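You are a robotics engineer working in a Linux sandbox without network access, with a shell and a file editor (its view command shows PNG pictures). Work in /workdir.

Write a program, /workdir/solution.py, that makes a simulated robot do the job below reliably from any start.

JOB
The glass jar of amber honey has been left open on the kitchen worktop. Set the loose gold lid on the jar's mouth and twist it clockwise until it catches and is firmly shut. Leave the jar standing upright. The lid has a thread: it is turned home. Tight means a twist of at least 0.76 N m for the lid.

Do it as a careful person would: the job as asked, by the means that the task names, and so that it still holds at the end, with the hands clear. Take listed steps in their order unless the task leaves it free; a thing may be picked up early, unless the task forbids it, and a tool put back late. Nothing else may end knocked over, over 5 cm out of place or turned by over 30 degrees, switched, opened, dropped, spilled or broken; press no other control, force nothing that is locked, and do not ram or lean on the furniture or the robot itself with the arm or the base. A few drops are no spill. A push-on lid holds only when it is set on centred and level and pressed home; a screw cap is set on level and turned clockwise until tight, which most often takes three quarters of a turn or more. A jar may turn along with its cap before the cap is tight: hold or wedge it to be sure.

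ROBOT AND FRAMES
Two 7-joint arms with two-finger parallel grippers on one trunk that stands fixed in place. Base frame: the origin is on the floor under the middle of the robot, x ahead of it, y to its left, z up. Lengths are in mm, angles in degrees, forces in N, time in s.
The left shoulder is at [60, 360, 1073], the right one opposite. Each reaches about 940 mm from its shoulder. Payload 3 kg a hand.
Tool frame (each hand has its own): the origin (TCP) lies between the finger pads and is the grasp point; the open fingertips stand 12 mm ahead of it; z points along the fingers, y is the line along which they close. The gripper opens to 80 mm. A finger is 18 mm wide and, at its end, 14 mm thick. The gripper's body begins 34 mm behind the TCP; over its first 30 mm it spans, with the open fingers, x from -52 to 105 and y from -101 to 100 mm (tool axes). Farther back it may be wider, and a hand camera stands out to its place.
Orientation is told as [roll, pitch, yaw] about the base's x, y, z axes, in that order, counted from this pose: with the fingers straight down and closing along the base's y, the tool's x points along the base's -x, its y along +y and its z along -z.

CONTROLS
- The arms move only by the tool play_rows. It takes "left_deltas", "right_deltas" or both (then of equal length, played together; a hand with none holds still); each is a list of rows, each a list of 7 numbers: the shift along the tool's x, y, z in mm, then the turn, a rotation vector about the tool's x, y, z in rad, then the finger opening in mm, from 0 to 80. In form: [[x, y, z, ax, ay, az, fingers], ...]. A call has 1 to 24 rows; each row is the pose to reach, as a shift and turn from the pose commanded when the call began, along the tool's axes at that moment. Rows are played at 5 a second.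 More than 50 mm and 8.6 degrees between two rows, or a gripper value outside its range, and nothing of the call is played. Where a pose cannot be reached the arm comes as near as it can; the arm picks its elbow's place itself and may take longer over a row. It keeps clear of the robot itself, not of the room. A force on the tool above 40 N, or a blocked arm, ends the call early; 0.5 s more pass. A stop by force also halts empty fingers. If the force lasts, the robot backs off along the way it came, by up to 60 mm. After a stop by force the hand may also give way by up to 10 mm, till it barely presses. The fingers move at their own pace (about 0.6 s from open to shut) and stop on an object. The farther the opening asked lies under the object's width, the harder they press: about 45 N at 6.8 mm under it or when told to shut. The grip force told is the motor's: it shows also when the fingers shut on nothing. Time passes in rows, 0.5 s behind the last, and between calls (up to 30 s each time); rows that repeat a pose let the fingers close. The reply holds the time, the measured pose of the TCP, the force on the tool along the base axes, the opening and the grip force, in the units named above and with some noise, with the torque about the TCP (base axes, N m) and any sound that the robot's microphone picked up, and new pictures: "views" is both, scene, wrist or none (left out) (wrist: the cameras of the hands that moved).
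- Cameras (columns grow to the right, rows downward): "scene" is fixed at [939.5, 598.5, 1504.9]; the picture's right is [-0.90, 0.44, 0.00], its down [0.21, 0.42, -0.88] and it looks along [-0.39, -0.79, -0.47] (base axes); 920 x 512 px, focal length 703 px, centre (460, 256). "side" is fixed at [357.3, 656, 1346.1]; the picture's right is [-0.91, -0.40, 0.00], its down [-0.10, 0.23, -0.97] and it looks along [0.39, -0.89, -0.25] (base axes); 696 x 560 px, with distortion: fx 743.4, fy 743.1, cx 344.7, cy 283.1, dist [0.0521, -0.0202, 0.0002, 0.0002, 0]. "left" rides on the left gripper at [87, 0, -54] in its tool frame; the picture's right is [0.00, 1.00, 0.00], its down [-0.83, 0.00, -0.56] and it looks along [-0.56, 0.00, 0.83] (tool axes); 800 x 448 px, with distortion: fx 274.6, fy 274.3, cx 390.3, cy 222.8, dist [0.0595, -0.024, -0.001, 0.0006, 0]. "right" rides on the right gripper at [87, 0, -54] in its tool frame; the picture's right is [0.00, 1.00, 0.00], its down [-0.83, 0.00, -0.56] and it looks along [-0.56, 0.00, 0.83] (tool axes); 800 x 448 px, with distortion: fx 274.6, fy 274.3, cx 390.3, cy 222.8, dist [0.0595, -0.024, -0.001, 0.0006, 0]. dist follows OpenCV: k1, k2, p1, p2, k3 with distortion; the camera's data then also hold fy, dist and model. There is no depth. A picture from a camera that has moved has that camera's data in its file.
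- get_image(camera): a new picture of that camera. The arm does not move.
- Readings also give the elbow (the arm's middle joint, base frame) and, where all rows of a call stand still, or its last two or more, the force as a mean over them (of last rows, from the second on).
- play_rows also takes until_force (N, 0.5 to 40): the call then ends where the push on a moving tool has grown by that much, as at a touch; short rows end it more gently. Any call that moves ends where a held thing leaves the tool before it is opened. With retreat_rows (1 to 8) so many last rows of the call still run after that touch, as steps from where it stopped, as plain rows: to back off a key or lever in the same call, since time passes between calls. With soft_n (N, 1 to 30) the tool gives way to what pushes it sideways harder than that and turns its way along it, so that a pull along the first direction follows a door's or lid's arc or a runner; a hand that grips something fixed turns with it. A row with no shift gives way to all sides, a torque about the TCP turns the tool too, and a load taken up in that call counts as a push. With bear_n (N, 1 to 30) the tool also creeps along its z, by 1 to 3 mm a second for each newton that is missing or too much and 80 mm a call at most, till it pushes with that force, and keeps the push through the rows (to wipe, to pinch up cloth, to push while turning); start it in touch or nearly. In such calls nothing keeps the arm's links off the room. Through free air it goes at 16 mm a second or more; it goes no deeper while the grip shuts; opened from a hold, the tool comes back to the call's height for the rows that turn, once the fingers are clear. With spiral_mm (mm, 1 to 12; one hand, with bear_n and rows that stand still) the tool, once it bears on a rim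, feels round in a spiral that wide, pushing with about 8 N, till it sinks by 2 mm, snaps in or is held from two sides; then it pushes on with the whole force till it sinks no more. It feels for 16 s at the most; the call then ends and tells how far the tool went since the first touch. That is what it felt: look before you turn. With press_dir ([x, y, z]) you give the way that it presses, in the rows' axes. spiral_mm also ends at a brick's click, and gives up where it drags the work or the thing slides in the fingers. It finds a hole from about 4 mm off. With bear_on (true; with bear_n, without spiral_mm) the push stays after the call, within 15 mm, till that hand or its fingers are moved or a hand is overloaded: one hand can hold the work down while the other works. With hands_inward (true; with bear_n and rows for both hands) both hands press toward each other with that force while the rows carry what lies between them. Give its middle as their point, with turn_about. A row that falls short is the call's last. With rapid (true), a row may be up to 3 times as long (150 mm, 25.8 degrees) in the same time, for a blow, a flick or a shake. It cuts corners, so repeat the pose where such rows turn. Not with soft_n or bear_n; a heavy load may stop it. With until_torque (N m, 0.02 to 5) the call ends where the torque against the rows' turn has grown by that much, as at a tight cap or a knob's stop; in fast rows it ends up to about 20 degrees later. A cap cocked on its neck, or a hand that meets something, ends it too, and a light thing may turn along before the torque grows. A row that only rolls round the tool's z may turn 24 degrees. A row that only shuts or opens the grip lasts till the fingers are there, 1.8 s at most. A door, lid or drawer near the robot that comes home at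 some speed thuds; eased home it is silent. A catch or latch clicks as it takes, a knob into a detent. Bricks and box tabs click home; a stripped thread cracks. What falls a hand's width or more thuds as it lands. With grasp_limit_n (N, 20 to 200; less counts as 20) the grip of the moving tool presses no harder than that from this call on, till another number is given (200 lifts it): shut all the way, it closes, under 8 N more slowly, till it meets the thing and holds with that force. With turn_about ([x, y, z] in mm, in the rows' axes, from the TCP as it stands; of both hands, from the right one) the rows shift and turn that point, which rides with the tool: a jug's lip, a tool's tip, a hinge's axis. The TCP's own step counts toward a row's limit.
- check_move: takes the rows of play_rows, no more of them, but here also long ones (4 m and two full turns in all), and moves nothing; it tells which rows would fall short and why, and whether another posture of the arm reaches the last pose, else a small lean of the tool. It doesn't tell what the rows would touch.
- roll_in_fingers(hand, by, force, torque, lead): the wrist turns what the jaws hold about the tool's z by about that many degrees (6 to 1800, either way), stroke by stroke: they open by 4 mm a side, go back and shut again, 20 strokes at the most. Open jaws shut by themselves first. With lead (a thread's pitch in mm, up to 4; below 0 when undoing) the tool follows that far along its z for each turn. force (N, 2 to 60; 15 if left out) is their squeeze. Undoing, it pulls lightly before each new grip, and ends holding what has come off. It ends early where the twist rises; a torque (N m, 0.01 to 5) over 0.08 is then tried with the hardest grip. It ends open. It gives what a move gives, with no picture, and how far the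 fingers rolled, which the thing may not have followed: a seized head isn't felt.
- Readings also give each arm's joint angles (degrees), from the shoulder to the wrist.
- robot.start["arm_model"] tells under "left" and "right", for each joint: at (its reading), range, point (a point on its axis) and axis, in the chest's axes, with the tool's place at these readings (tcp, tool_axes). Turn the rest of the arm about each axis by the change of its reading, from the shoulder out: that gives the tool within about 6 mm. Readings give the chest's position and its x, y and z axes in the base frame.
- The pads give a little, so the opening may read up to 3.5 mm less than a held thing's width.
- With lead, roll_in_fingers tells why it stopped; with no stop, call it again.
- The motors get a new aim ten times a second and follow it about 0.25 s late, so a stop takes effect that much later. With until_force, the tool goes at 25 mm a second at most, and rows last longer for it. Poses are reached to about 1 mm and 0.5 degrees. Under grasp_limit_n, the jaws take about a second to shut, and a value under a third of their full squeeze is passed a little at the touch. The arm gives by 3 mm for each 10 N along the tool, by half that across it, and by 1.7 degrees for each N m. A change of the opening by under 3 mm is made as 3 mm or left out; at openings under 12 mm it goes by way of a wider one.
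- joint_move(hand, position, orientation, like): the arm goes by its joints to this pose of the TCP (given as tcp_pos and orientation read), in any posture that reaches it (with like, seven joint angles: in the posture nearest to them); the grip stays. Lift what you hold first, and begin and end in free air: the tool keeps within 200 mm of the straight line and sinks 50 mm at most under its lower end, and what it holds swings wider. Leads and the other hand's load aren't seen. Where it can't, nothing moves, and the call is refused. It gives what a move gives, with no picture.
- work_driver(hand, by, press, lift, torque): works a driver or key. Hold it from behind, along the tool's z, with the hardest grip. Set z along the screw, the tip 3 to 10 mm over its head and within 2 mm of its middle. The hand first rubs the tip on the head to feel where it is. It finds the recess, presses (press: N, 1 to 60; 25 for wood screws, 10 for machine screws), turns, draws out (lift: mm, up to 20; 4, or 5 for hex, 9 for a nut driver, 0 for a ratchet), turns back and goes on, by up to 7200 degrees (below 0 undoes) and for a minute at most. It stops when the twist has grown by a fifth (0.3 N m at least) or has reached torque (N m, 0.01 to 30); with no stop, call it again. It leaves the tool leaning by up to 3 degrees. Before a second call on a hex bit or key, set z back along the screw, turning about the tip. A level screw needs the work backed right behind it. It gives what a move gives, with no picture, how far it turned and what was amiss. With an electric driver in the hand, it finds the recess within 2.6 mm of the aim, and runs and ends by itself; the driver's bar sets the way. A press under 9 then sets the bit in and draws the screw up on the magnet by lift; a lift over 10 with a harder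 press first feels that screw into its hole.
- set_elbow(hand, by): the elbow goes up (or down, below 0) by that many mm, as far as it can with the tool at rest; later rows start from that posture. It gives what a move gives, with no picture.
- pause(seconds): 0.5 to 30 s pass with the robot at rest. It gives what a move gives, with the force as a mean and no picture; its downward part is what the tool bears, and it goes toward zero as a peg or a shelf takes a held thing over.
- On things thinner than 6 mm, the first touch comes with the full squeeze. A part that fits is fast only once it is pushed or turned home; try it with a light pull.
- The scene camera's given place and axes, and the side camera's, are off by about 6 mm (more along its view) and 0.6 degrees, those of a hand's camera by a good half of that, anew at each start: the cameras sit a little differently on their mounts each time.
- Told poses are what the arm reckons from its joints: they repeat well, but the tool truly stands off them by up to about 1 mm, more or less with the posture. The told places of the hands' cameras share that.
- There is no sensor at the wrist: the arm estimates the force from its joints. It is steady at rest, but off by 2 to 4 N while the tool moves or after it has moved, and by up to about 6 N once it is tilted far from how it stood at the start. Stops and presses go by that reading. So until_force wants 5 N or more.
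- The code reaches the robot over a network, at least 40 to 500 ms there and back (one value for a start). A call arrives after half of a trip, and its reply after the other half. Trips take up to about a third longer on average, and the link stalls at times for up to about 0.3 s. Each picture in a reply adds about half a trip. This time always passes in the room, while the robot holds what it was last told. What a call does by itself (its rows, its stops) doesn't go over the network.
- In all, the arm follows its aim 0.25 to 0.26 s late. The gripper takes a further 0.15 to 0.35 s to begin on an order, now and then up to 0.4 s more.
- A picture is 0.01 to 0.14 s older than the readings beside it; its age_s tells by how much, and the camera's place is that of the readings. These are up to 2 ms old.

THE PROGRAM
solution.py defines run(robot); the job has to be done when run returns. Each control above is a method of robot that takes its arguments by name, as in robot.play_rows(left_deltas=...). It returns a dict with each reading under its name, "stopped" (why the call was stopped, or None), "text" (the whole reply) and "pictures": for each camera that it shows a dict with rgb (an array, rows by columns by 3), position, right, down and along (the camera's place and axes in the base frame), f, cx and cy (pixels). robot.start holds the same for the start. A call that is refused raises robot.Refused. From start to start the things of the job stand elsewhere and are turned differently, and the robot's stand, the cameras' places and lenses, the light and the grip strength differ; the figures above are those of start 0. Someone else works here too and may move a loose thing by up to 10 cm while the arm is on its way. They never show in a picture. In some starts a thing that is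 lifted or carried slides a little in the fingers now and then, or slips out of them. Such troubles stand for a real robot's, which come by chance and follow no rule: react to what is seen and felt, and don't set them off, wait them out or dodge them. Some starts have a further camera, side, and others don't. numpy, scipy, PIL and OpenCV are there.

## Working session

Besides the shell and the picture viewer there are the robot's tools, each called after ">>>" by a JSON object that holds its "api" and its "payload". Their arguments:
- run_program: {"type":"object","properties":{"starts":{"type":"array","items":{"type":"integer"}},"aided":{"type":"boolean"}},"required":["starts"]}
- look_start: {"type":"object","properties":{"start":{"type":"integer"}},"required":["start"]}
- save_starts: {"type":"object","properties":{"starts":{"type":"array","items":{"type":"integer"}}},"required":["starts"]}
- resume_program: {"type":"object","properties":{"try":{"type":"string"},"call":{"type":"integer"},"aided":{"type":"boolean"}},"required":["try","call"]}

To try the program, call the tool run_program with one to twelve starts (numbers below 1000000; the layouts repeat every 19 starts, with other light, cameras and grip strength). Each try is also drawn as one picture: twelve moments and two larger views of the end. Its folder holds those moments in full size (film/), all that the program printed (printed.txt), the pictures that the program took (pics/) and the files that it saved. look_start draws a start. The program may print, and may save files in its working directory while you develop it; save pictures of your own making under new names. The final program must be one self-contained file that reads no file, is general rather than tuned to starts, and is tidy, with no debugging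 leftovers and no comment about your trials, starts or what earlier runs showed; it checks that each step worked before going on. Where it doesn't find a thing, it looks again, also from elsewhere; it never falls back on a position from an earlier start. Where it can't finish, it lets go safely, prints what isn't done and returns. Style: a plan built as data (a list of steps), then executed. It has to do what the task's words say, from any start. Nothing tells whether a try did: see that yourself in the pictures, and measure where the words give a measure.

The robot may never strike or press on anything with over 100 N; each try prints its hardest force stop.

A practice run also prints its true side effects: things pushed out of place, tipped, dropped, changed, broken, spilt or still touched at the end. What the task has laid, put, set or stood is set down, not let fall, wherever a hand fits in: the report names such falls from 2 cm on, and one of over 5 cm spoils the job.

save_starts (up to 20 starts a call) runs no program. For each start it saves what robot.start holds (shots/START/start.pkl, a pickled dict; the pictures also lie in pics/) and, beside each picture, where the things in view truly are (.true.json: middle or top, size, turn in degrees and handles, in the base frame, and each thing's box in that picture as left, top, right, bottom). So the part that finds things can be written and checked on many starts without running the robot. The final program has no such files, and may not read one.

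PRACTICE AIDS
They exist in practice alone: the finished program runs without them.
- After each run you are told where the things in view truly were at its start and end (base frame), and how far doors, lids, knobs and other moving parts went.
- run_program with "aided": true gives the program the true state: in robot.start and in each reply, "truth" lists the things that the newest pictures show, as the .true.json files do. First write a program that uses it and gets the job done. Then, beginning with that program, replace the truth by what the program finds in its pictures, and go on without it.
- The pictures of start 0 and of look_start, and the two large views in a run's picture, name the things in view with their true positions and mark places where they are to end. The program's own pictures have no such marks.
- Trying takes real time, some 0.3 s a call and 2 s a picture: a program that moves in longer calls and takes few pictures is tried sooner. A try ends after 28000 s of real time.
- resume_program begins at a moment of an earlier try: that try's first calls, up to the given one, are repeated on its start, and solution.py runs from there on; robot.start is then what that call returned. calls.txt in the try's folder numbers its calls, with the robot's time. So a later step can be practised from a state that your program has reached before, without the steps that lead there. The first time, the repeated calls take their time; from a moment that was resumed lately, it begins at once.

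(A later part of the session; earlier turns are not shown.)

View /workdir/dev/a.png

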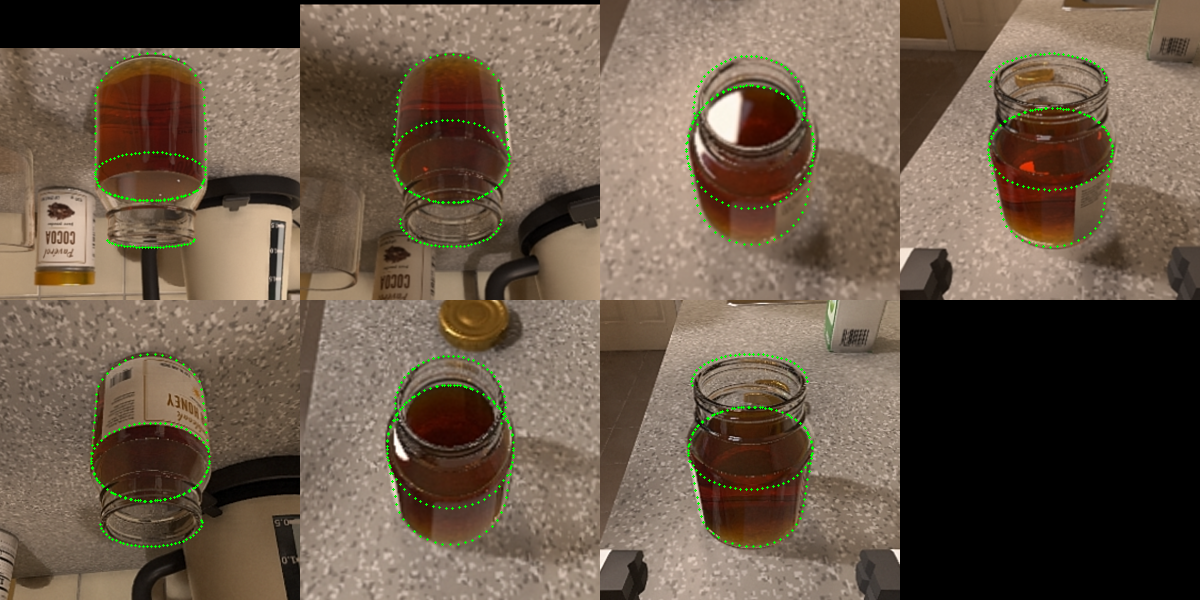

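```bash
cd /workdir/dev; wc -l p_*.py; cat build.sh final.sh xbuild.sh; cat p_head.py p_view.py
```

```text
   95 p_fit.py
   90 p_head.py
  367 p_job.py
  145 p_plan.py
   90 p_robot.py
   37 p_robot0.py
   93 p_room.py
   29 p_trace.py
  151 p_view.py
 1097 total
cd /workdir/dev; cat p_head.py p_view.py p_fit.py p_room.py p_plan.py p_robot.py p_trace.py p_job.py > ../solution.py; python3 -m pyflakes ../solution.py 2>/dev/null; python3 -m py_compile ../solution.py
#!/bin/sh
cd /workdir/dev; cat p_head.py p_view.py p_fit.py p_room.py p_plan.py p_robot.py p_job.py | grep -v '#dbg' > ../solution.py
python3 -m py_compile ../solution.py
awk 'length>120{print FILENAME": "FNR": "length}' ../solution.py; wc ../solution.py
#!/bin/sh
cd /workdir/dev; cat p_head.py p_view.py p_fit.py p_room.py p_plan.py p_robot.py p_trace.py p_job.py $1 > ../solution.py
"""Screw the loose gold lid onto the honey jar.

The hand cameras survey the worktop and find the jar and the lid by their outlines. The jar is brought to a
free place that both hands reach. The right hand holds its body and watches its mouth, while the left hand
sets the lid on and turns it home, stroke by stroke, until the twist read at both wrists says that it is tight.

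Lengths are in mm and angles in degrees. A thing's place is its foot, the middle of its underside.
"""
import contextlib
import itertools
from collections import Counter, namedtuple

import cv2
import numpy as np
from scipy import ndimage
from scipy.spatial.transform import Rotation

UP = np.array([0.0, 0.0, 1.0])
FINGERS_DOWN = np.diag([-1.0, 1.0, -1.0])
SIDE, OTHER = {"left": 1, "right": -1}, {"left": "right", "right": "left"}
OPEN, AJAR, SHUT = 80.0, 72.0, 0.0
LEVEL, UPRIGHT, FREE = np.eye(6)[:2], np.eye(6)[:3], np.eye(6)[:5]      # the shifts and turns that a fit may make

RIM_HEIGHT = 96.0           # of the jar's mouth over its foot
LID_HEIGHT = 14.0
SEAT_DEPTH = 7.5            # how far the lid sinks over the mouth before its thread takes
SEAT = (RIM_HEIGHT - SEAT_DEPTH) * UP
TIGHT = 0.76                # N m
TWIST_SURE, TWIST_AIM = TIGHT + 0.22, TIGHT + 0.4   # the arms read a twist only roughly
NECK_GRIP, BODY_GRIP, LID_GRIP = 53.0, 68.5, 58.5   # widths that the fingers read
STAND_OFF = 80.0            # how far back from a grip a hand stops to look
TWIST_TILT = 22.0           # keeps the twisting hand off the holding hand's camera
STROKE = (45.0, -25.0)      # yaws of the twisting hand against the holding hand


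class Setback(Exception):
    """A step did not work out."""


def check(condition, complaint):
    if not condition:
        raise Setback(complaint)


def unit(vectors):
    return vectors / np.linalg.norm(vectors, axis=-1, keepdims=True)


def turn(vector):
    """Rotation matrix of a rotation vector (rad)."""
    return cv2.Rodrigues(np.asarray(vector, float))[0]


def attitude(pose):
    """Tool axes of poses (x, y, z, yaw, tilt, roll).

    At yaw 0 the camera is on the robot's side of the hand; a tilt above 0 lowers the camera; at roll 0 the
    fingers close along a level line.
    """
    angles = pose[..., [3, 5, 4]].reshape(-1, 3) * [1, 1, -1]
    return Rotation.from_euler("ZXY", angles, degrees=True).as_matrix().reshape(*pose.shape[:-1], 3, 3) @ FINGERS_DOWN


def pose_at(place, yaw, tilt, roll=0.0):
    return np.array([*place, yaw, tilt, roll], float)


def shifted(pose, shift):
    moved = pose.copy()
    moved[..., :3] += shift
    return moved


def backed(pose, distance):
    """The pose that lies this far back along the fingers."""
    return shifted(pose, -distance * attitude(pose)[..., 2])


def hanging(pose):
    """The pose with the same place and yaw and the fingers straight down."""
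    return pose * [1, 1, 1, 1, 0, 0]


def through(start, waypoints, step=40.0, angle=6.0):
    """Evenly spaced poses along straight lines from just after start through the waypoints."""
    path = []
    for a, b in zip([start, *waypoints], waypoints):
        count = max(1, np.linalg.norm((b - a)[:3]) / step, np.linalg.norm((b - a)[3:]) / angle)
        path += list(np.linspace(a, b, int(np.ceil(count)) + 1)[1:])
    return path


class View:
    """A hand camera's picture, with its mount's error (shift, turn; camera axes) taken out."""

    def __init__(self, hand, picture, mount):
        self.hand, self.picture = hand, picture
        self.told = np.array([picture[k] for k in ("right", "down", "along")], float).T
        self.matrix = np.array([[picture["f"], 0, picture["cx"]],
                                [0, picture.get("fy", picture["f"]), picture["cy"]], [0, 0, 1.0]])
        self.dist = np.array(picture.get("dist", np.zeros(5)), float)
        self.log = np.log(picture["rgb"].astype(np.float32) + 6)
        self.set_mount(mount)

    def set_mount(self, mount):
        self.place = self.picture["position"] + self.told @ mount[:3]
        self.axes = self.told @ turn(np.radians(mount[3:]))

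    def set_white(self, white):
        """Maps of how gold, amber, warm and dark each pixel is; `white` is the worktop's colour."""
        soft = cv2.GaussianBlur(self.log, (0, 0), 0.6) - white
        red, yellow = soft[..., 0] - soft[..., 1], soft[..., 1] - soft[..., 2]
        gold = yellow - 1.5 * np.maximum(red - 0.35, 0) + 3 * np.minimum(red + 0.05, 0)
        self.tint = {"gold": np.clip(gold, 0, 0.8), "amber": np.clip(red - 0.3 * yellow, 0, 0.5),
                     "warm": np.clip(red + yellow, 0, 0.6), "dark": -0.6 * soft.mean(2)}

    def pixel_size(self, point):
        """The width of a pixel at a point, in mm."""
        return np.linalg.norm(point - self.place) / self.matrix[0, 0]

    def project(self, points):
        """Pixels of points; -1 for those outside the picture."""
        local = (points - self.place) @ self.axes
        depth = np.maximum(local[..., 2], 1e-3)
        x, y = np.clip(local[..., 0] / depth, -9, 9), np.clip(local[..., 1] / depth, -9, 9)
        k1, k2, p1, p2, k3 = self.dist
        r2 = x * x + y * y
        gain = 1 + r2 * (k1 + r2 * (k2 + r2 * k3))
        u = self.matrix[0, 0] * (x * gain + 2 * p1 * x * y + p2 * (r2 + 2 * x * x)) + self.matrix[0, 2]
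        v = self.matrix[1, 1] * (y * gain + p1 * (r2 + 2 * y * y) + 2 * p2 * x * y) + self.matrix[1, 2]
        rows, columns = self.log.shape[:2]
        inside = (local[..., 2] > 5) & (r2 < 2.6) & (u > 1) & (u < columns - 2) & (v > 1) & (v < rows - 2)
        return np.where(inside[..., None], np.stack([u, v], -1), -1).astype(np.float32)


def sample(image, pixels):
    return cv2.remap(image, pixels, None, cv2.INTER_LINEAR, borderMode=cv2.BORDER_CONSTANT)


CELL = 2.0
MAP_X, MAP_Y = np.arange(340, 1260, CELL), np.arange(-460, 460, CELL)


def plane(z, every=1):
    x, y = np.meshgrid(MAP_X[::every], MAP_Y[::every], indexing="ij")
    return np.stack([x, y, np.full_like(x, z)], -1)


def grain(view, z):
    """The fine pattern that a view shows on the level plane at z, as a map; 0 where unseen."""
    pixels = view.project(plane(z))
    grey = sample(view.log.mean(2), pixels)
    band = cv2.GaussianBlur(grey, (0, 0), 0.8) - cv2.GaussianBlur(grey, (0, 0), 2.2)
    band /= np.sqrt(cv2.GaussianBlur(band * band, (0, 0), 2.0) + 1e-5)
    return band * ndimage.minimum_filter(pixels[..., 0] >= 0, 5)


def same_spots(first, second, reach, half=11, pitch=24):
    """Places (x, y) in two grain maps that show the same spot."""
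    found, edge = [], half + reach
    for i, j in itertools.product(*(range(edge, n - edge, pitch) for n in first.shape)):
        patch = first[i - half:i + half + 1, j - half:j + half + 1]
        if not patch.all() or not second[i, j]:
            continue
        score = cv2.matchTemplate(second[i - edge:i + edge + 1, j - edge:j + edge + 1], patch, cv2.TM_CCOEFF_NORMED)
        a, b = np.unravel_index(score.argmax(), score.shape)
        if score[a, b] < 0.6 or min(a, b) == 0 or max(a, b) == 2 * reach or (score > 0.7 * score[a, b]).sum() > 12:
            continue
        fine = [0.5 * (s[0] - s[2]) / (s[0] - 2 * s[1] + s[2]) for s in (score[a - 1:a + 2, b], score[a, b - 1:b + 2])]
        here = np.array([MAP_X[i], MAP_Y[j]])
        found.append([here, here + CELL * (np.array([a, b]) + fine - reach)])
    return np.array(found).reshape(-1, 2, 2)


def rough_height(first, second):
    """Height of the level surface on which two views agree most."""
    heights = np.arange(780.0, 1050.0, 15.0)
    counts = [len(same_spots(grain(first, z), grain(second, z), 6, pitch=36)) for z in heights]
    return heights[np.argmax(ndimage.gaussian_filter1d(np.array(counts, float), 0.7))]


def calibrate(views, z):
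    """The worktop's height and the cameras' mount errors that make the views agree on its pattern.

    Unknowns: the height, six numbers for each mount, and six more for each view's own small error.
    """
    spread = np.r_[50.0, np.tile([3, 3, 3, 0.4, 0.4, 0.4], 2), np.tile([0.5, 0.5, 0.5, 0.06, 0.06, 0.06], len(views))]
    columns = [np.r_[0, 1 + 6 * (view.hand == "right") + np.arange(6), 13 + 6 * k + np.arange(6)]
               for k, view in enumerate(views)]
    guess = np.zeros(len(spread))

    def landing(k, rays, own):
        """Where rays of view k meet the worktop, for the unknowns `own` of that view."""
        views[k].set_mount(own[1:7] + own[7:])
        rays = rays @ views[k].axes.T
        return (views[k].place[:2] + rays[:, :2] * (z + own[0] - views[k].place[2]) / rays[:, 2:]).ravel()

    for reach in (10, 3):
        height = z + guess[0]
        maps = [grain(view, height) for view in views]
        pairs = []
        for pair in itertools.combinations(range(len(views)), 2):
            spots = same_spots(maps[pair[0]], maps[pair[1]], reach)
            spots = np.concatenate([spots, np.full((len(spots), 2, 1), height)], 2)
            pairs.append([(k, (spots[:, n] - views[k].place) @ views[k].axes) for n, k in enumerate(pair)])
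        for _ in range(4):
            normal, pull = np.diag(spread ** -2), -guess / spread ** 2
            for pair in pairs:
                gap, slope = 0, np.zeros((2 * len(pair[0][1]), len(guess)))
                for sign, (k, rays) in zip((1, -1), pair):
                    own = guess[columns[k]]
                    here = landing(k, rays, own)
                    gap = gap + sign * here
                    slope[:, columns[k]] += sign * np.array([landing(k, rays, own + d) - here
                                                             for d in 0.01 * np.eye(13)]).T / 0.01
                weight = 1 / (1 + (gap / 1.5) ** 2)
                normal, pull = normal + slope.T @ (slope * weight[:, None]), pull - slope.T @ (gap * weight)
            guess = guess + np.linalg.solve(normal, pull)
        for k, view in enumerate(views):
            view.set_mount(guess[columns[k]][1:7] + guess[columns[k]][7:])
    return z + guess[0], {"left": guess[1:7], "right": guess[7:13]}


def bare_worktop(views, z):
    """For each view, the map cells where it sees the worktop itself, as another view from well apart does."""
    maps = [grain(view, z) for view in views]
    seen = [np.zeros(m.shape, bool) for m in maps]
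    for i, j in itertools.combinations(range(len(views)), 2):
        if np.linalg.norm(views[i].place - views[j].place) > 150:
            agree = cv2.GaussianBlur(maps[i] * maps[j], (0, 0), 4.0) > 0.45
            agree = ndimage.binary_opening(agree, np.ones((3, 3)), iterations=3)
            seen[i] |= agree
            seen[j] |= agree
    return seen


def first_broad(marks, bare, breadth):
    """The mark of the first row of a map from which on the worktop is seen to be this broad."""
    broad = ndimage.minimum_filter1d(bare.sum(1), 31, origin=-15) * CELL > breadth
    check(broad.any(), "the worktop is not in sight")
    return marks[np.argmax(broad)]
```

```bash
cd /workdir/dev; cat p_fit.py p_room.py
```

```text
# A part is the hull of some circles (radius, height over the thing's foot) and the tint in which it stands out.
# Its outline counts where it faces down by less than `dip`, and may be blurred over `blur` mm.
Part = namedtuple("Part", "rings tint dip blur", defaults=[1.0, 2.0])
# A shape is seen where at least the share `enough` of its parts' outlines lies on clear edges.
Shape = namedtuple("Shape", "name parts enough")

HONEY, LID_FACE = [(34.5, 55.0), (33.0, 59.0)], [(29.7, 12.0), (28.0, LID_HEIGHT)]
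RIM = Shape("jar's mouth", [Part([(27.0, 94.5), (26.4, 95.6), (25.4, RIM_HEIGHT)], "dark", 0.15, 0.5)], 0.58)
JAR = Shape("jar", [Part(HONEY, "warm"), Part([(31.0, 0.0), (34.5, 6.0), *HONEY], "warm"), *RIM.parts], 0.35)
LID = Shape("lid", [Part([(29.7, 0.0), *LID_FACE], "gold"), Part(LID_FACE, "gold")], 0.6)

Sighting = namedtuple("Sighting", "foot axis share")


def outline(view, part, foot, axes=np.eye(3), count=120):
    """Points on a part's silhouette, and the directions that lead out of it across the line of sight."""
    angle = np.linspace(0, 2 * np.pi, 72, endpoint=False)
    points = foot + np.concatenate([np.c_[r * np.cos(angle), r * np.sin(angle), np.full(72, h)]
                                    for r, h in part.rings]) @ axes.T
    sight = unit(points.mean(0) - view.place)
    across = np.linalg.svd(sight[None])[2][1:]
    flat = (points - view.place) @ across.T / ((points - view.place) @ sight)[:, None]
    corners = cv2.convexHull((1e3 * flat).astype(np.float32), returnPoints=False).ravel()
    corners = np.r_[corners, corners[0]]
    run = np.r_[0, np.cumsum(np.linalg.norm(np.diff(flat[corners], axis=0), axis=1))]
    marks = np.linspace(0, run[-1], count, endpoint=False)
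    edge = np.stack([np.interp(marks, run, points[corners, k]) for k in range(3)], 1)
    out = unit(np.cross(np.roll(edge, -1, 0) - np.roll(edge, 1, 0), edge - view.place))
    out *= np.sign(np.sum(out * (edge - edge.mean(0))))
    counts = out[:, 2] > -part.dip
    return edge[None, counts], out[counts]


def contrast(view, part, edge, out, gap):
    """How much more of the part's tint lies just inside these edge points than just outside."""
    inner, outer = view.project(edge - gap * out), view.project(edge + gap * out)
    tint = view.tint[part.tint]
    return np.clip(sample(tint, inner) - sample(tint, outer), -0.3, 0.3) * (inner[..., 0] >= 0) * (outer[..., 0] >= 0)


def share_seen(views, shape, foot, axes):
    """The share of a shape's outline that lies on clear edges, in the better half of the views."""
    shares = [np.mean([np.mean(contrast(view, part, *outline(view, part, foot, axes),
                                        max(part.blur, 1.6 * view.pixel_size(foot))) > 0.15) for part in shape.parts])
              for view in views]
    return np.mean(sorted(shares)[len(views) // 2:])


def fit(views, shape, foot, moves, span):
    """Fit a shape's outline within `span` of a place. `moves` lists the shifts and turns that it may make."""
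    axes = np.eye(3)
    pairs = list(itertools.product(views, shape.parts))
    for stride, count in ((span / 6, 6), (span / 24, 4)):
        steps = range(-count, count + 1)
        shifts = stride * np.array(list(itertools.product(steps, steps, steps if moves is FREE else [0])))
        total = 0
        for view, part in pairs:
            edge, out = outline(view, part, foot)
            total += contrast(view, part, edge + shifts[:, None], out, max(stride, 2 * view.pixel_size(foot))).sum(1)
        foot = foot + shifts[np.argmax(total)]
    for reach in (3.0, 2.0, 1.2, 0.8, 0.8):
        slopes, offsets, weights = [], [], []
        for view, part in pairs:
            edge, out = outline(view, part, foot, axes)
            pixel = view.pixel_size(foot)
            along = np.linspace(-1, 1, 41) * max(reach, 3 * pixel)
            profile = contrast(view, part, edge + along[:, None, None] * out, out, 1.5 * pixel)
            profile = ndimage.gaussian_filter(profile, (3.0, 0.6), mode=("nearest", "wrap"))
            best = profile.argmax(0)
            offsets.append(along[best])
            weights.append(np.clip(profile.max(0) / 0.08 - 0.4, 0, 1) * (best > 0) * (best < 40)
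                           / (1 + (2 * along[best] / along[-1]) ** 2) ** 2)
            slopes.append(np.c_[out, np.cross(edge[0] - foot, out)] @ moves.T)
        slope, offset, weight = map(np.concatenate, (slopes, offsets, weights))
        step = np.linalg.solve(slope.T @ (slope * weight[:, None]) + 0.05 * np.eye(len(moves)),
                               slope.T @ (offset * weight)) @ moves
        foot, axes = foot + step[:3], turn(step[3:]) @ axes
    return Sighting(foot, axes[:, 2], share_seen(views, shape, foot, axes))


def search(views, shape, tint, z, region, perches=()):
    """The foot of a thing of this shape and tint that stands on the map cells `region` or on one of the perches."""
    height = shape.parts[0].rings[-1][1] - 3
    cells = plane(z + height, 2)
    votes = sum(sample(view.tint[tint], view.project(cells)) for view in views) / len(views)
    votes = cv2.GaussianBlur(votes, (0, 0), 4) * region[::2, ::2]
    peaks = np.argwhere((votes == ndimage.maximum_filter(votes, 11)) & (votes > 0.04))
    sightings = [fit(views, shape, cells[i, j] - height * UP, LEVEL, 36)
                 for i, j in sorted(peaks, key=lambda peak: -votes[tuple(peak)])[:5]]
    sightings += [fit(views, shape, perch, FREE, 15) for perch in perches]
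    note(None, 'find', None, shape, max(sightings, key=lambda sighting: sighting.share, default=None))  #dbg
    check(any(sighting.share > shape.enough for sighting in sightings), f"the {shape.name} is not to be seen")
    return max(sightings, key=lambda sighting: sighting.share).foot


# The open hand and its wrist as balls: x, y, z in the tool's axes, and radius.
HAND_BALLS = np.array([(0, side * y, z, r) for side in (-1, 1)
                       for y, z, r in [(47, 2, 12), (58, -18, 14), (40, -58, 25), (80, -58, 25), (40, -88, 25),
                                       (80, -88, 25), (55, -140, 35)]]
                      + [(0, 0, -58, 25), (-36, 0, -62, 22), (93, 0, -66, 21), (50, 0, -88, 25), (0, 0, -135, 50),
                         (0, 0, -207, 62)], float)
WRIST_BACK, WRIST_OFFSET, ARM_LENGTH = 207.0, 88.0, 717.0
VOXEL = 4 * CELL


def balls_and_reach(hand, poses):
    """Balls that cover a hand and its forearm's end in these poses, and how much reach the arm has to spare."""
    axes = attitude(poses)
    fingers = axes[..., 2]
    wrist = poses[..., :3] - WRIST_BACK * fingers
    shoulder = np.array([60.0, 360.0 * SIDE[hand], 1073.0])
    inward = unit(np.cross(fingers, np.cross(shoulder - wrist, fingers)))
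    forearm = wrist + WRIST_OFFSET * inward
    centres = np.concatenate([poses[..., None, :3] + HAND_BALLS[:, :3] @ np.swapaxes(axes, -1, -2),
                              forearm[..., None, :]], -2)
    radii = np.broadcast_to(np.r_[HAND_BALLS[:, 3], 62][:, None], (*centres.shape[:-1], 1))
    return np.concatenate([centres, radii], -1), ARM_LENGTH - np.linalg.norm(forearm - shoulder, axis=-1)


class Worktop:
    """The worktop's height, its front edge and its colour, and the room that the things on it leave free."""

    def __init__(self, views, z):
        seen = bare_worktop(views, z)
        bare = np.sum(seen, 0) >= 3
        self.z, self.edge = z, first_broad(MAP_X, bare, 150) + 7
        end = first_broad(MAP_Y, np.sum(seen, 0).T >= 4, 180)
        self.area = (MAP_X[:, None] > self.edge) & (MAP_Y > end) & ndimage.binary_dilation(bare, iterations=25)
        # The work stays near the robot's middle, and leaves the holding arm room where a wall ends the worktop.
        self.work_y = max(end + 335, -70.0)
        self.white = {}
        for hand in SIDE:
            colours = np.concatenate([sample(view.log, view.project(plane(z)))[cells]
                                      for view, cells in zip(views, seen) if view.hand == hand])
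            self.white[hand] = np.median(colours - colours.mean(1, keepdims=True), 0)

        # Space is solid unless the worktop was seen through it, or it lies well away from any thing's foot.
        self.voxels = np.stack(np.meshgrid(MAP_X[::4], MAP_Y[::4], z + np.arange(4, 500, VOXEL), indexing="ij"), -1)
        feet = ~bare & (MAP_X[:, None] > self.edge + 60) & (MAP_Y > end + 40)
        near = ndimage.distance_transform_edt(~ndimage.binary_opening(feet, iterations=4)) * CELL < 40
        self.solid = near[::4, ::4, None] & (self.voxels[..., 2] < z + 250)
        for view, cells in zip(views, seen):
            rays = self.voxels[self.solid] - view.place
            ends = view.place[:2] + rays[:, :2] * (z - view.place[2]) / np.minimum(rays[:, 2:], -1)
            ends = (ends - [MAP_X[0], MAP_Y[0]]) / CELL
            self.solid[self.solid] = ~ndimage.map_coordinates(cells, ends.T, order=0)
        self.distance, self.margin = None, 0.0

    def leave_out(self, feet):
        """Take the things of the job out of the map: they move, and are reckoned with one by one."""
        for foot in feet:
            self.solid[np.linalg.norm(self.voxels[:, :, 0, :2] - foot[:2], axis=-1) < 50] = False
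        pieces, _ = ndimage.label(self.solid)
        self.solid &= np.isin(pieces, pieces[..., :6])
        # Wall cupboards hang over the back of a worktop.
        cupboard = (self.voxels[..., 0] > self.edge + 230) & (self.voxels[..., 2] > self.z + 480)
        self.distance = ndimage.distance_transform_edt(~(self.solid | cupboard)) * VOXEL

    def clearance(self, points):
        cells = np.moveaxis(points - self.voxels[0, 0, 0], -1, 0) / VOXEL
        return ndimage.map_coordinates(self.distance, cells, order=1, mode="nearest") - self.margin

    def room(self, hand, poses, others):
        """For each pose, the least of its clearances, also from the balls `others`, and of its spare reach."""
        balls, reach = balls_and_reach(hand, poses)
        apart = np.linalg.norm(balls[..., None, :3] - others[:, :3], axis=-1) - others[:, 3]
        free = np.minimum(self.clearance(balls[..., :3]), apart.min(-1, initial=np.inf)) - balls[..., 3]
        aloft = (balls[..., 2] - balls[..., 3]).min(-1) > self.z
        return np.where(aloft, np.minimum(free.min(-1), reach - self.margin), -np.inf)

    def parked(self, hand):
        """High over the worktop's front; any nearer to the shoulder, the elbow would swing out."""
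        return pose_at([max(self.edge, 600), 250 * SIDE[hand], self.z + 270], -25 * SIDE[hand], 20)

    def way_in(self, hand, grips):
        """Waypoints from the parked pose to each of the grips; the last but one is the pose for looking."""
        look = backed(grips, STAND_OFF)
        above = shifted(look, np.maximum(self.z + 200 - look[..., 2:3], 0) * UP)
        gate = above.copy()
        gate[..., :3] = self.parked(hand)[:3]
        gate[..., 1] = SIDE[hand] * np.clip(SIDE[hand] * above[..., 1], 100, 250)
        return [gate, above, look, grips]

    def room_along(self, hand, waypoints, others):
        waypoints = np.broadcast_arrays(*waypoints)
        return np.min([self.room(hand, np.linspace(a, b, 4), others) for a, b in zip(waypoints, waypoints[1:])], (0, 1))
```

```bash
cd /workdir/dev; cat p_plan.py p_robot.py
```

```text
# Things as balls: x, y, z from the foot, and radius.
JAR_BALLS = np.array([(0, 0, 25, 40), (0, 0, 55, 40), (0, 0, 85, 33)], float)
LID_BALLS = np.array([(0, 0, -12, 38)], float)
NOTHING = np.zeros((0, 4))
MARGINS = (10.0, 3.0)       # kept from other things: a wide one where that can be had
NECK_FLOOR, LID_FLOOR = RIM_HEIGHT - 13, 3.0        # how near to a thing's foot the fingertips come
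CARRY = 18.0 * UP           # low, but the jar cannot drag while its neck is still between the fingers
YAWS = {hand: -side * np.arange(-60, 181, 15) for hand, side in SIDE.items()}

Carry = namedtuple("Carry", "hand grip route")
Layout = namedtuple("Layout", "lid_carry jar_carry hold pick")
Turnover = namedtuple("Turnover", "giver pick offer taker take put")


def standing(balls, foot):
    return balls + np.r_[foot, 0]


def top_grips(foot, floor, yaws, tilts):
    """Grips from above on a round thing, with the fingertips' lowest corner `floor` over its foot."""
    angles = np.array(list(itertools.product(yaws, tilts, [0])), float)
    tilt = np.radians(angles[:, 1:2])
    return np.c_[foot + (floor + 12 * np.cos(tilt) + 9 * np.abs(np.sin(tilt))) * UP, angles]


def side_grip(foot, yaw):
    """The grip that holds the jar's body from the side, with the camera up."""
    return backed(pose_at(foot + 50 * UP, yaw, -82), 5)


def from_side(pose):
    return pose[4] < -60


def twist_grip(foot, yaw):
    """The grip on the lid as it sits on the jar."""
    return top_grips(foot, NECK_FLOOR, [yaw], [TWIST_TILT])[0]


def perch_grip(lid, yaw):
    """The grip on the lid as it lies loose on the jar."""
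    return top_grips(lid, LID_FLOOR, [yaw + 25], [TWIST_TILT])[0]


def way_across(pick, jar, hold):
    """Waypoints that take a picked lid up, beside the jar, away from the holding hand, and over the mouth."""
    lifted = shifted(pick, (RIM_HEIGHT + 12) * UP)
    over = lifted.copy()
    over[..., :2], over[..., 3] = jar[:2], hold[3] + 25
    return [lifted, shifted(over, 60 * attitude(hold)[:, 2] * [1, 1, 0]), over]


def lid_pick(top, lid, jar, hold):
    """The left hand's best grip on the lying lid while the right hand holds the jar, and the room it has."""
    grips = top_grips(lid, LID_FLOOR, YAWS["left"], (TWIST_TILT, 30))
    others = np.r_[standing(JAR_BALLS, jar), balls_and_reach("right", hold)[0]]
    room = top.room_along("left", top.way_in("left", grips) + way_across(grips, jar, hold)[:2], others)
    best = np.argmax(np.minimum(room, 20) - 0.5 * grips[:, 4] - 0.03 * np.abs(grips[:, 3] - hold[3] - 25))
    return grips[best], room[best]


def free_grips(top, hand, grips, way, others):
    """Cost, hand and grip for each of the grips whose way is free, also of the balls `others` and the idle hand."""
    room = top.room_along(hand, way, np.r_[others, balls_and_reach(OTHER[hand], top.parked(OTHER[hand]))[0]])
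    return [(0.008 * grip[4] ** 2 + 0.05 * abs(grip[3]) - min(free, 30), hand, grip)
            for grip, free in zip(grips, room) if free > 0]


def cheapest(count, choices):
    """The best of some choices that each begin with their cost."""
    return [choice[1:] for choice in sorted(choices, key=lambda choice: choice[0])[:count]]


def carries(top, foot, floor, spot, other, balls):
    """Ways to take a thing to a spot, low over the worktop and round the thing `other` with its balls."""
    aside = unit(np.cross(spot - foot, UP))
    for swerve in (0, 40, -40, 80, -80, 120, -120):
        route = [CARRY, (spot - foot) / 2 + swerve * aside + CARRY, spot - foot + CARRY]
        feet = foot + np.concatenate([np.linspace(a, b, 12) for a, b in zip(route, route[1:])])
        gaps = np.minimum(np.linalg.norm(feet - other, axis=1) - 65, top.clearance(feet + floor / 2 * UP) - 35)
        if gaps.min() >= min(15, gaps[0] - 1) and feet[:, 0].min() >= min(top.edge + 50, foot[0]):
            break
    else:
        return []
    choices = []
    for hand in SIDE:
        grips = top_grips(foot, floor, YAWS[hand], range(-40, 61, 10))
        way = top.way_in(hand, grips) + [shifted(grips, shift) for shift in route]
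        way += top.way_in(hand, shifted(grips, spot - foot))[::-1]
        choices += free_grips(top, hand, grips, way, standing(balls, other))
    return [Carry(hand, grip, route) for hand, grip in cheapest(3, choices)]


def jar_layouts(top, jar, lid, lid_carry):
    """Places for the jar where both hands can work on it, best first, each with the grips that it takes."""
    spots = [jar] if jar[1] > top.work_y - 40 else []
    spots += [np.array([top.edge + x, top.work_y + y, top.z]) for x in (70, 100, 130) for y in range(-30, 211, 30)]
    choices = []
    for spot, yaw in itertools.product(spots, (-105, -95, -85, -75)):
        hold = side_grip(spot, yaw)
        room = min(top.room_along("right", top.way_in("right", hold), standing(LID_BALLS, lid)),
                   top.room_along("left", [twist_grip(spot, yaw + angle) for angle in STROKE], NOTHING),
                   np.linalg.norm(spot - lid) - 90)
        if room > 0:
            pick, pick_room = lid_pick(top, lid, spot, hold)
            trouble = 0.2 * abs(yaw + 90) + 0.2 * max(0, top.work_y - spot[1])
            trouble += 0 if spot is jar else 12 + 0.02 * np.linalg.norm(spot - jar)
            if pick_room > 0:
                choices.append((trouble - min(room, pick_room, 20), spot, hold, pick))
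    for spot, hold, pick in cheapest(12, choices):
        for carry in [None] if spot is jar else carries(top, jar, NECK_FLOOR, spot, lid, LID_BALLS):
            yield Layout(lid_carry, carry, hold, pick)


def lid_spots(top):
    """Places at the left front, where the left hand can pick the lid up well."""
    return [np.array([top.edge + x, y, top.z]) for x in (80, 130) for y in (120, 60, 180)]


def layouts(top, jar, lid):
    """Ways to lay out the work: first with the lid where it lies, then with it brought to the left front."""
    yield from jar_layouts(top, jar, lid, None)
    for spot in lid_spots(top):
        for carry in carries(top, lid, LID_FLOOR, spot, jar, JAR_BALLS)[:2]:
            yield from jar_layouts(top, jar, spot, carry)


def turnovers(top, jar, lid):
    """Ways to turn the lid over: one hand picks it and holds it out on edge, the other takes it from the far side."""
    middle, others = np.array([min(top.edge + 90, 690), 0, top.z + 230]), standing(JAR_BALLS, jar)
    meeting = {hand: pose_at(middle, 90 * side, -90, 45) for hand, side in SIDE.items()}
    spots = [spot for spot in lid_spots(top)
             if np.linalg.norm(spot - jar) > 100 and top.clearance(spot[None] + 10 * UP) > 35]
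    for giver, taker in OTHER.items():
        picks = top_grips(lid, LID_FLOOR, YAWS[giver], (0, 10, 20, 30))
        way = top.way_in(giver, picks)
        way += [way[1], hanging(meeting[giver]), meeting[giver]]
        for _, pick in cheapest(3, free_grips(top, giver, picks, way, others)):
            offer, take = meeting[giver] + [0, 0, 0, 0, pick[4], 0], backed(meeting[taker], pick[2] - top.z + 1)
            puts = np.concatenate([top_grips(spot, LID_FLOOR, YAWS[taker], [0]) for spot in spots])
            way = [backed(take, STAND_OFF), hanging(take), *top.way_in(taker, puts)[1:]]
            for _, put in cheapest(2, free_grips(top, taker, puts, way, others)):
                yield Turnover(giver, pick, offer, taker, take, put)


class Hands:
    """Both arms, with their latest readings."""

    def __init__(self, robot):
        self.robot, self.state = robot, dict(robot.start)
        self.opening = {hand: OPEN for hand in SIDE}

    def read(self, hand, name):
        return np.array(self.state[f"{hand}_{name}"], float)

    def orientation(self, hand):
        return Rotation.from_euler("xyz", self.read(hand, "orientation"), degrees=True)

    def axes(self, hand):
        return self.orientation(hand).as_matrix() @ FINGERS_DOWN

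    def pose(self, hand):
        yaw, roll, pitch = self.orientation(hand).as_euler("ZXY", degrees=True)
        lowest = -180 - 45 * SIDE[hand]
        return pose_at(self.read(hand, "tcp_pos"), (yaw - lowest) % 360 + lowest, -pitch, roll)

    def rows(self, hand, path):
        place, axes = self.read(hand, "tcp_pos"), self.axes(hand)
        return [np.r_[(pose[:3] - place) @ axes, Rotation.from_matrix(axes.T @ attitude(pose)).as_rotvec(),
                      self.opening[hand]].tolist() for pose in path]

    def reaches(self, hand, waypoints):
        rows = self.rows(hand, through(self.pose(hand), waypoints, 1000, 60))
        return "every row is in reach" in self.robot.check_move(**{hand + "_deltas": rows})["text"]

    def play(self, paths, **options):
        """Play a path for one hand or for each. Returns why it was stopped, or None."""
        count = max(map(len, paths.values()))
        for first in range(0, count, 24):
            marks = range(first, min(first + 24, count))
            rows = {hand + "_deltas": self.rows(hand, [path[min(k, len(path) - 1)] for k in marks])
                    for hand, path in paths.items()}
            self.state.update(self.robot.play_rows(**rows, views="none", **options))
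            trace(self, paths, options)  #dbg
            if self.state["stopped"] or "out of reach" in self.state["text"]:
                break
        return self.state["stopped"]

    def travel(self, step=40.0, **waypoints):
        """Move through free air."""
        for ways in (waypoints, {hand: way[-1:] for hand, way in waypoints.items()}):
            stop = self.play({hand: through(self.pose(hand), way, step) + [way[-1]] for hand, way in ways.items()})
            check(not stop, f"the move was stopped: {stop}")
            miss = max(np.abs(self.pose(hand) - way[-1]).max() for hand, way in ways.items())
            if not 2.5 < miss < 30:
                break
        check(miss <= 6, "a hand fell short of its goal")

    def tuck_elbow(self, hand):
        """An elbow creeps sideways from move to move: bring it back in line, with the hand where it is."""
        joints = self.read(hand, "joint angles")
        if abs(joints[2]) > 8:
            with contextlib.suppress(self.robot.Refused):
                self.state.update(self.robot.joint_move(
                    hand=hand, position=self.state[hand + "_tcp_pos"], orientation=self.state[hand + "_orientation"],
                    like=(joints + joints[2] * np.array([1, 0, -1, 0, 0, 0, 0])).tolist()))
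                trace(self, {hand: [self.pose(hand)]}, {})  #dbg

    def feel(self, hand, goal, force):
        """Move gently toward a pose. Returns why it was stopped, as at a touch, or None."""
        return self.play({hand: through(self.pose(hand), [goal], 4.0)}, until_force=force)

    def press(self, hand, path, force, **options):
        """Play a path while pressing down. Returns why it was stopped, or None."""
        return self.play({hand: path}, bear_n=force, press_dir=(-UP @ self.axes(hand)).tolist(), **options)

    def set_fingers(self, hand, opening):
        """Open or shut the fingers. Returns the width at which they came to rest."""
        self.opening[hand] = opening
        self.play({hand: [self.pose(hand)]})
        return self.read(hand, "gripper_width")

    def holds(self, hand):
        return self.read(hand, "finger_force") > 10 and self.read(hand, "gripper_width") > 45

    def twist(self, rest=0.0):
        """The twist about the vertical between the two hands, but for an offset of the readings."""
        if rest:
            self.state.update(self.robot.pause(seconds=rest))
        return (self.read("left", "ft_torque")[2] - self.read("right", "ft_torque")[2]) / 2

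    def picture(self, hand):
        return self.robot.get_image(camera=hand)["pictures"][hand]
```

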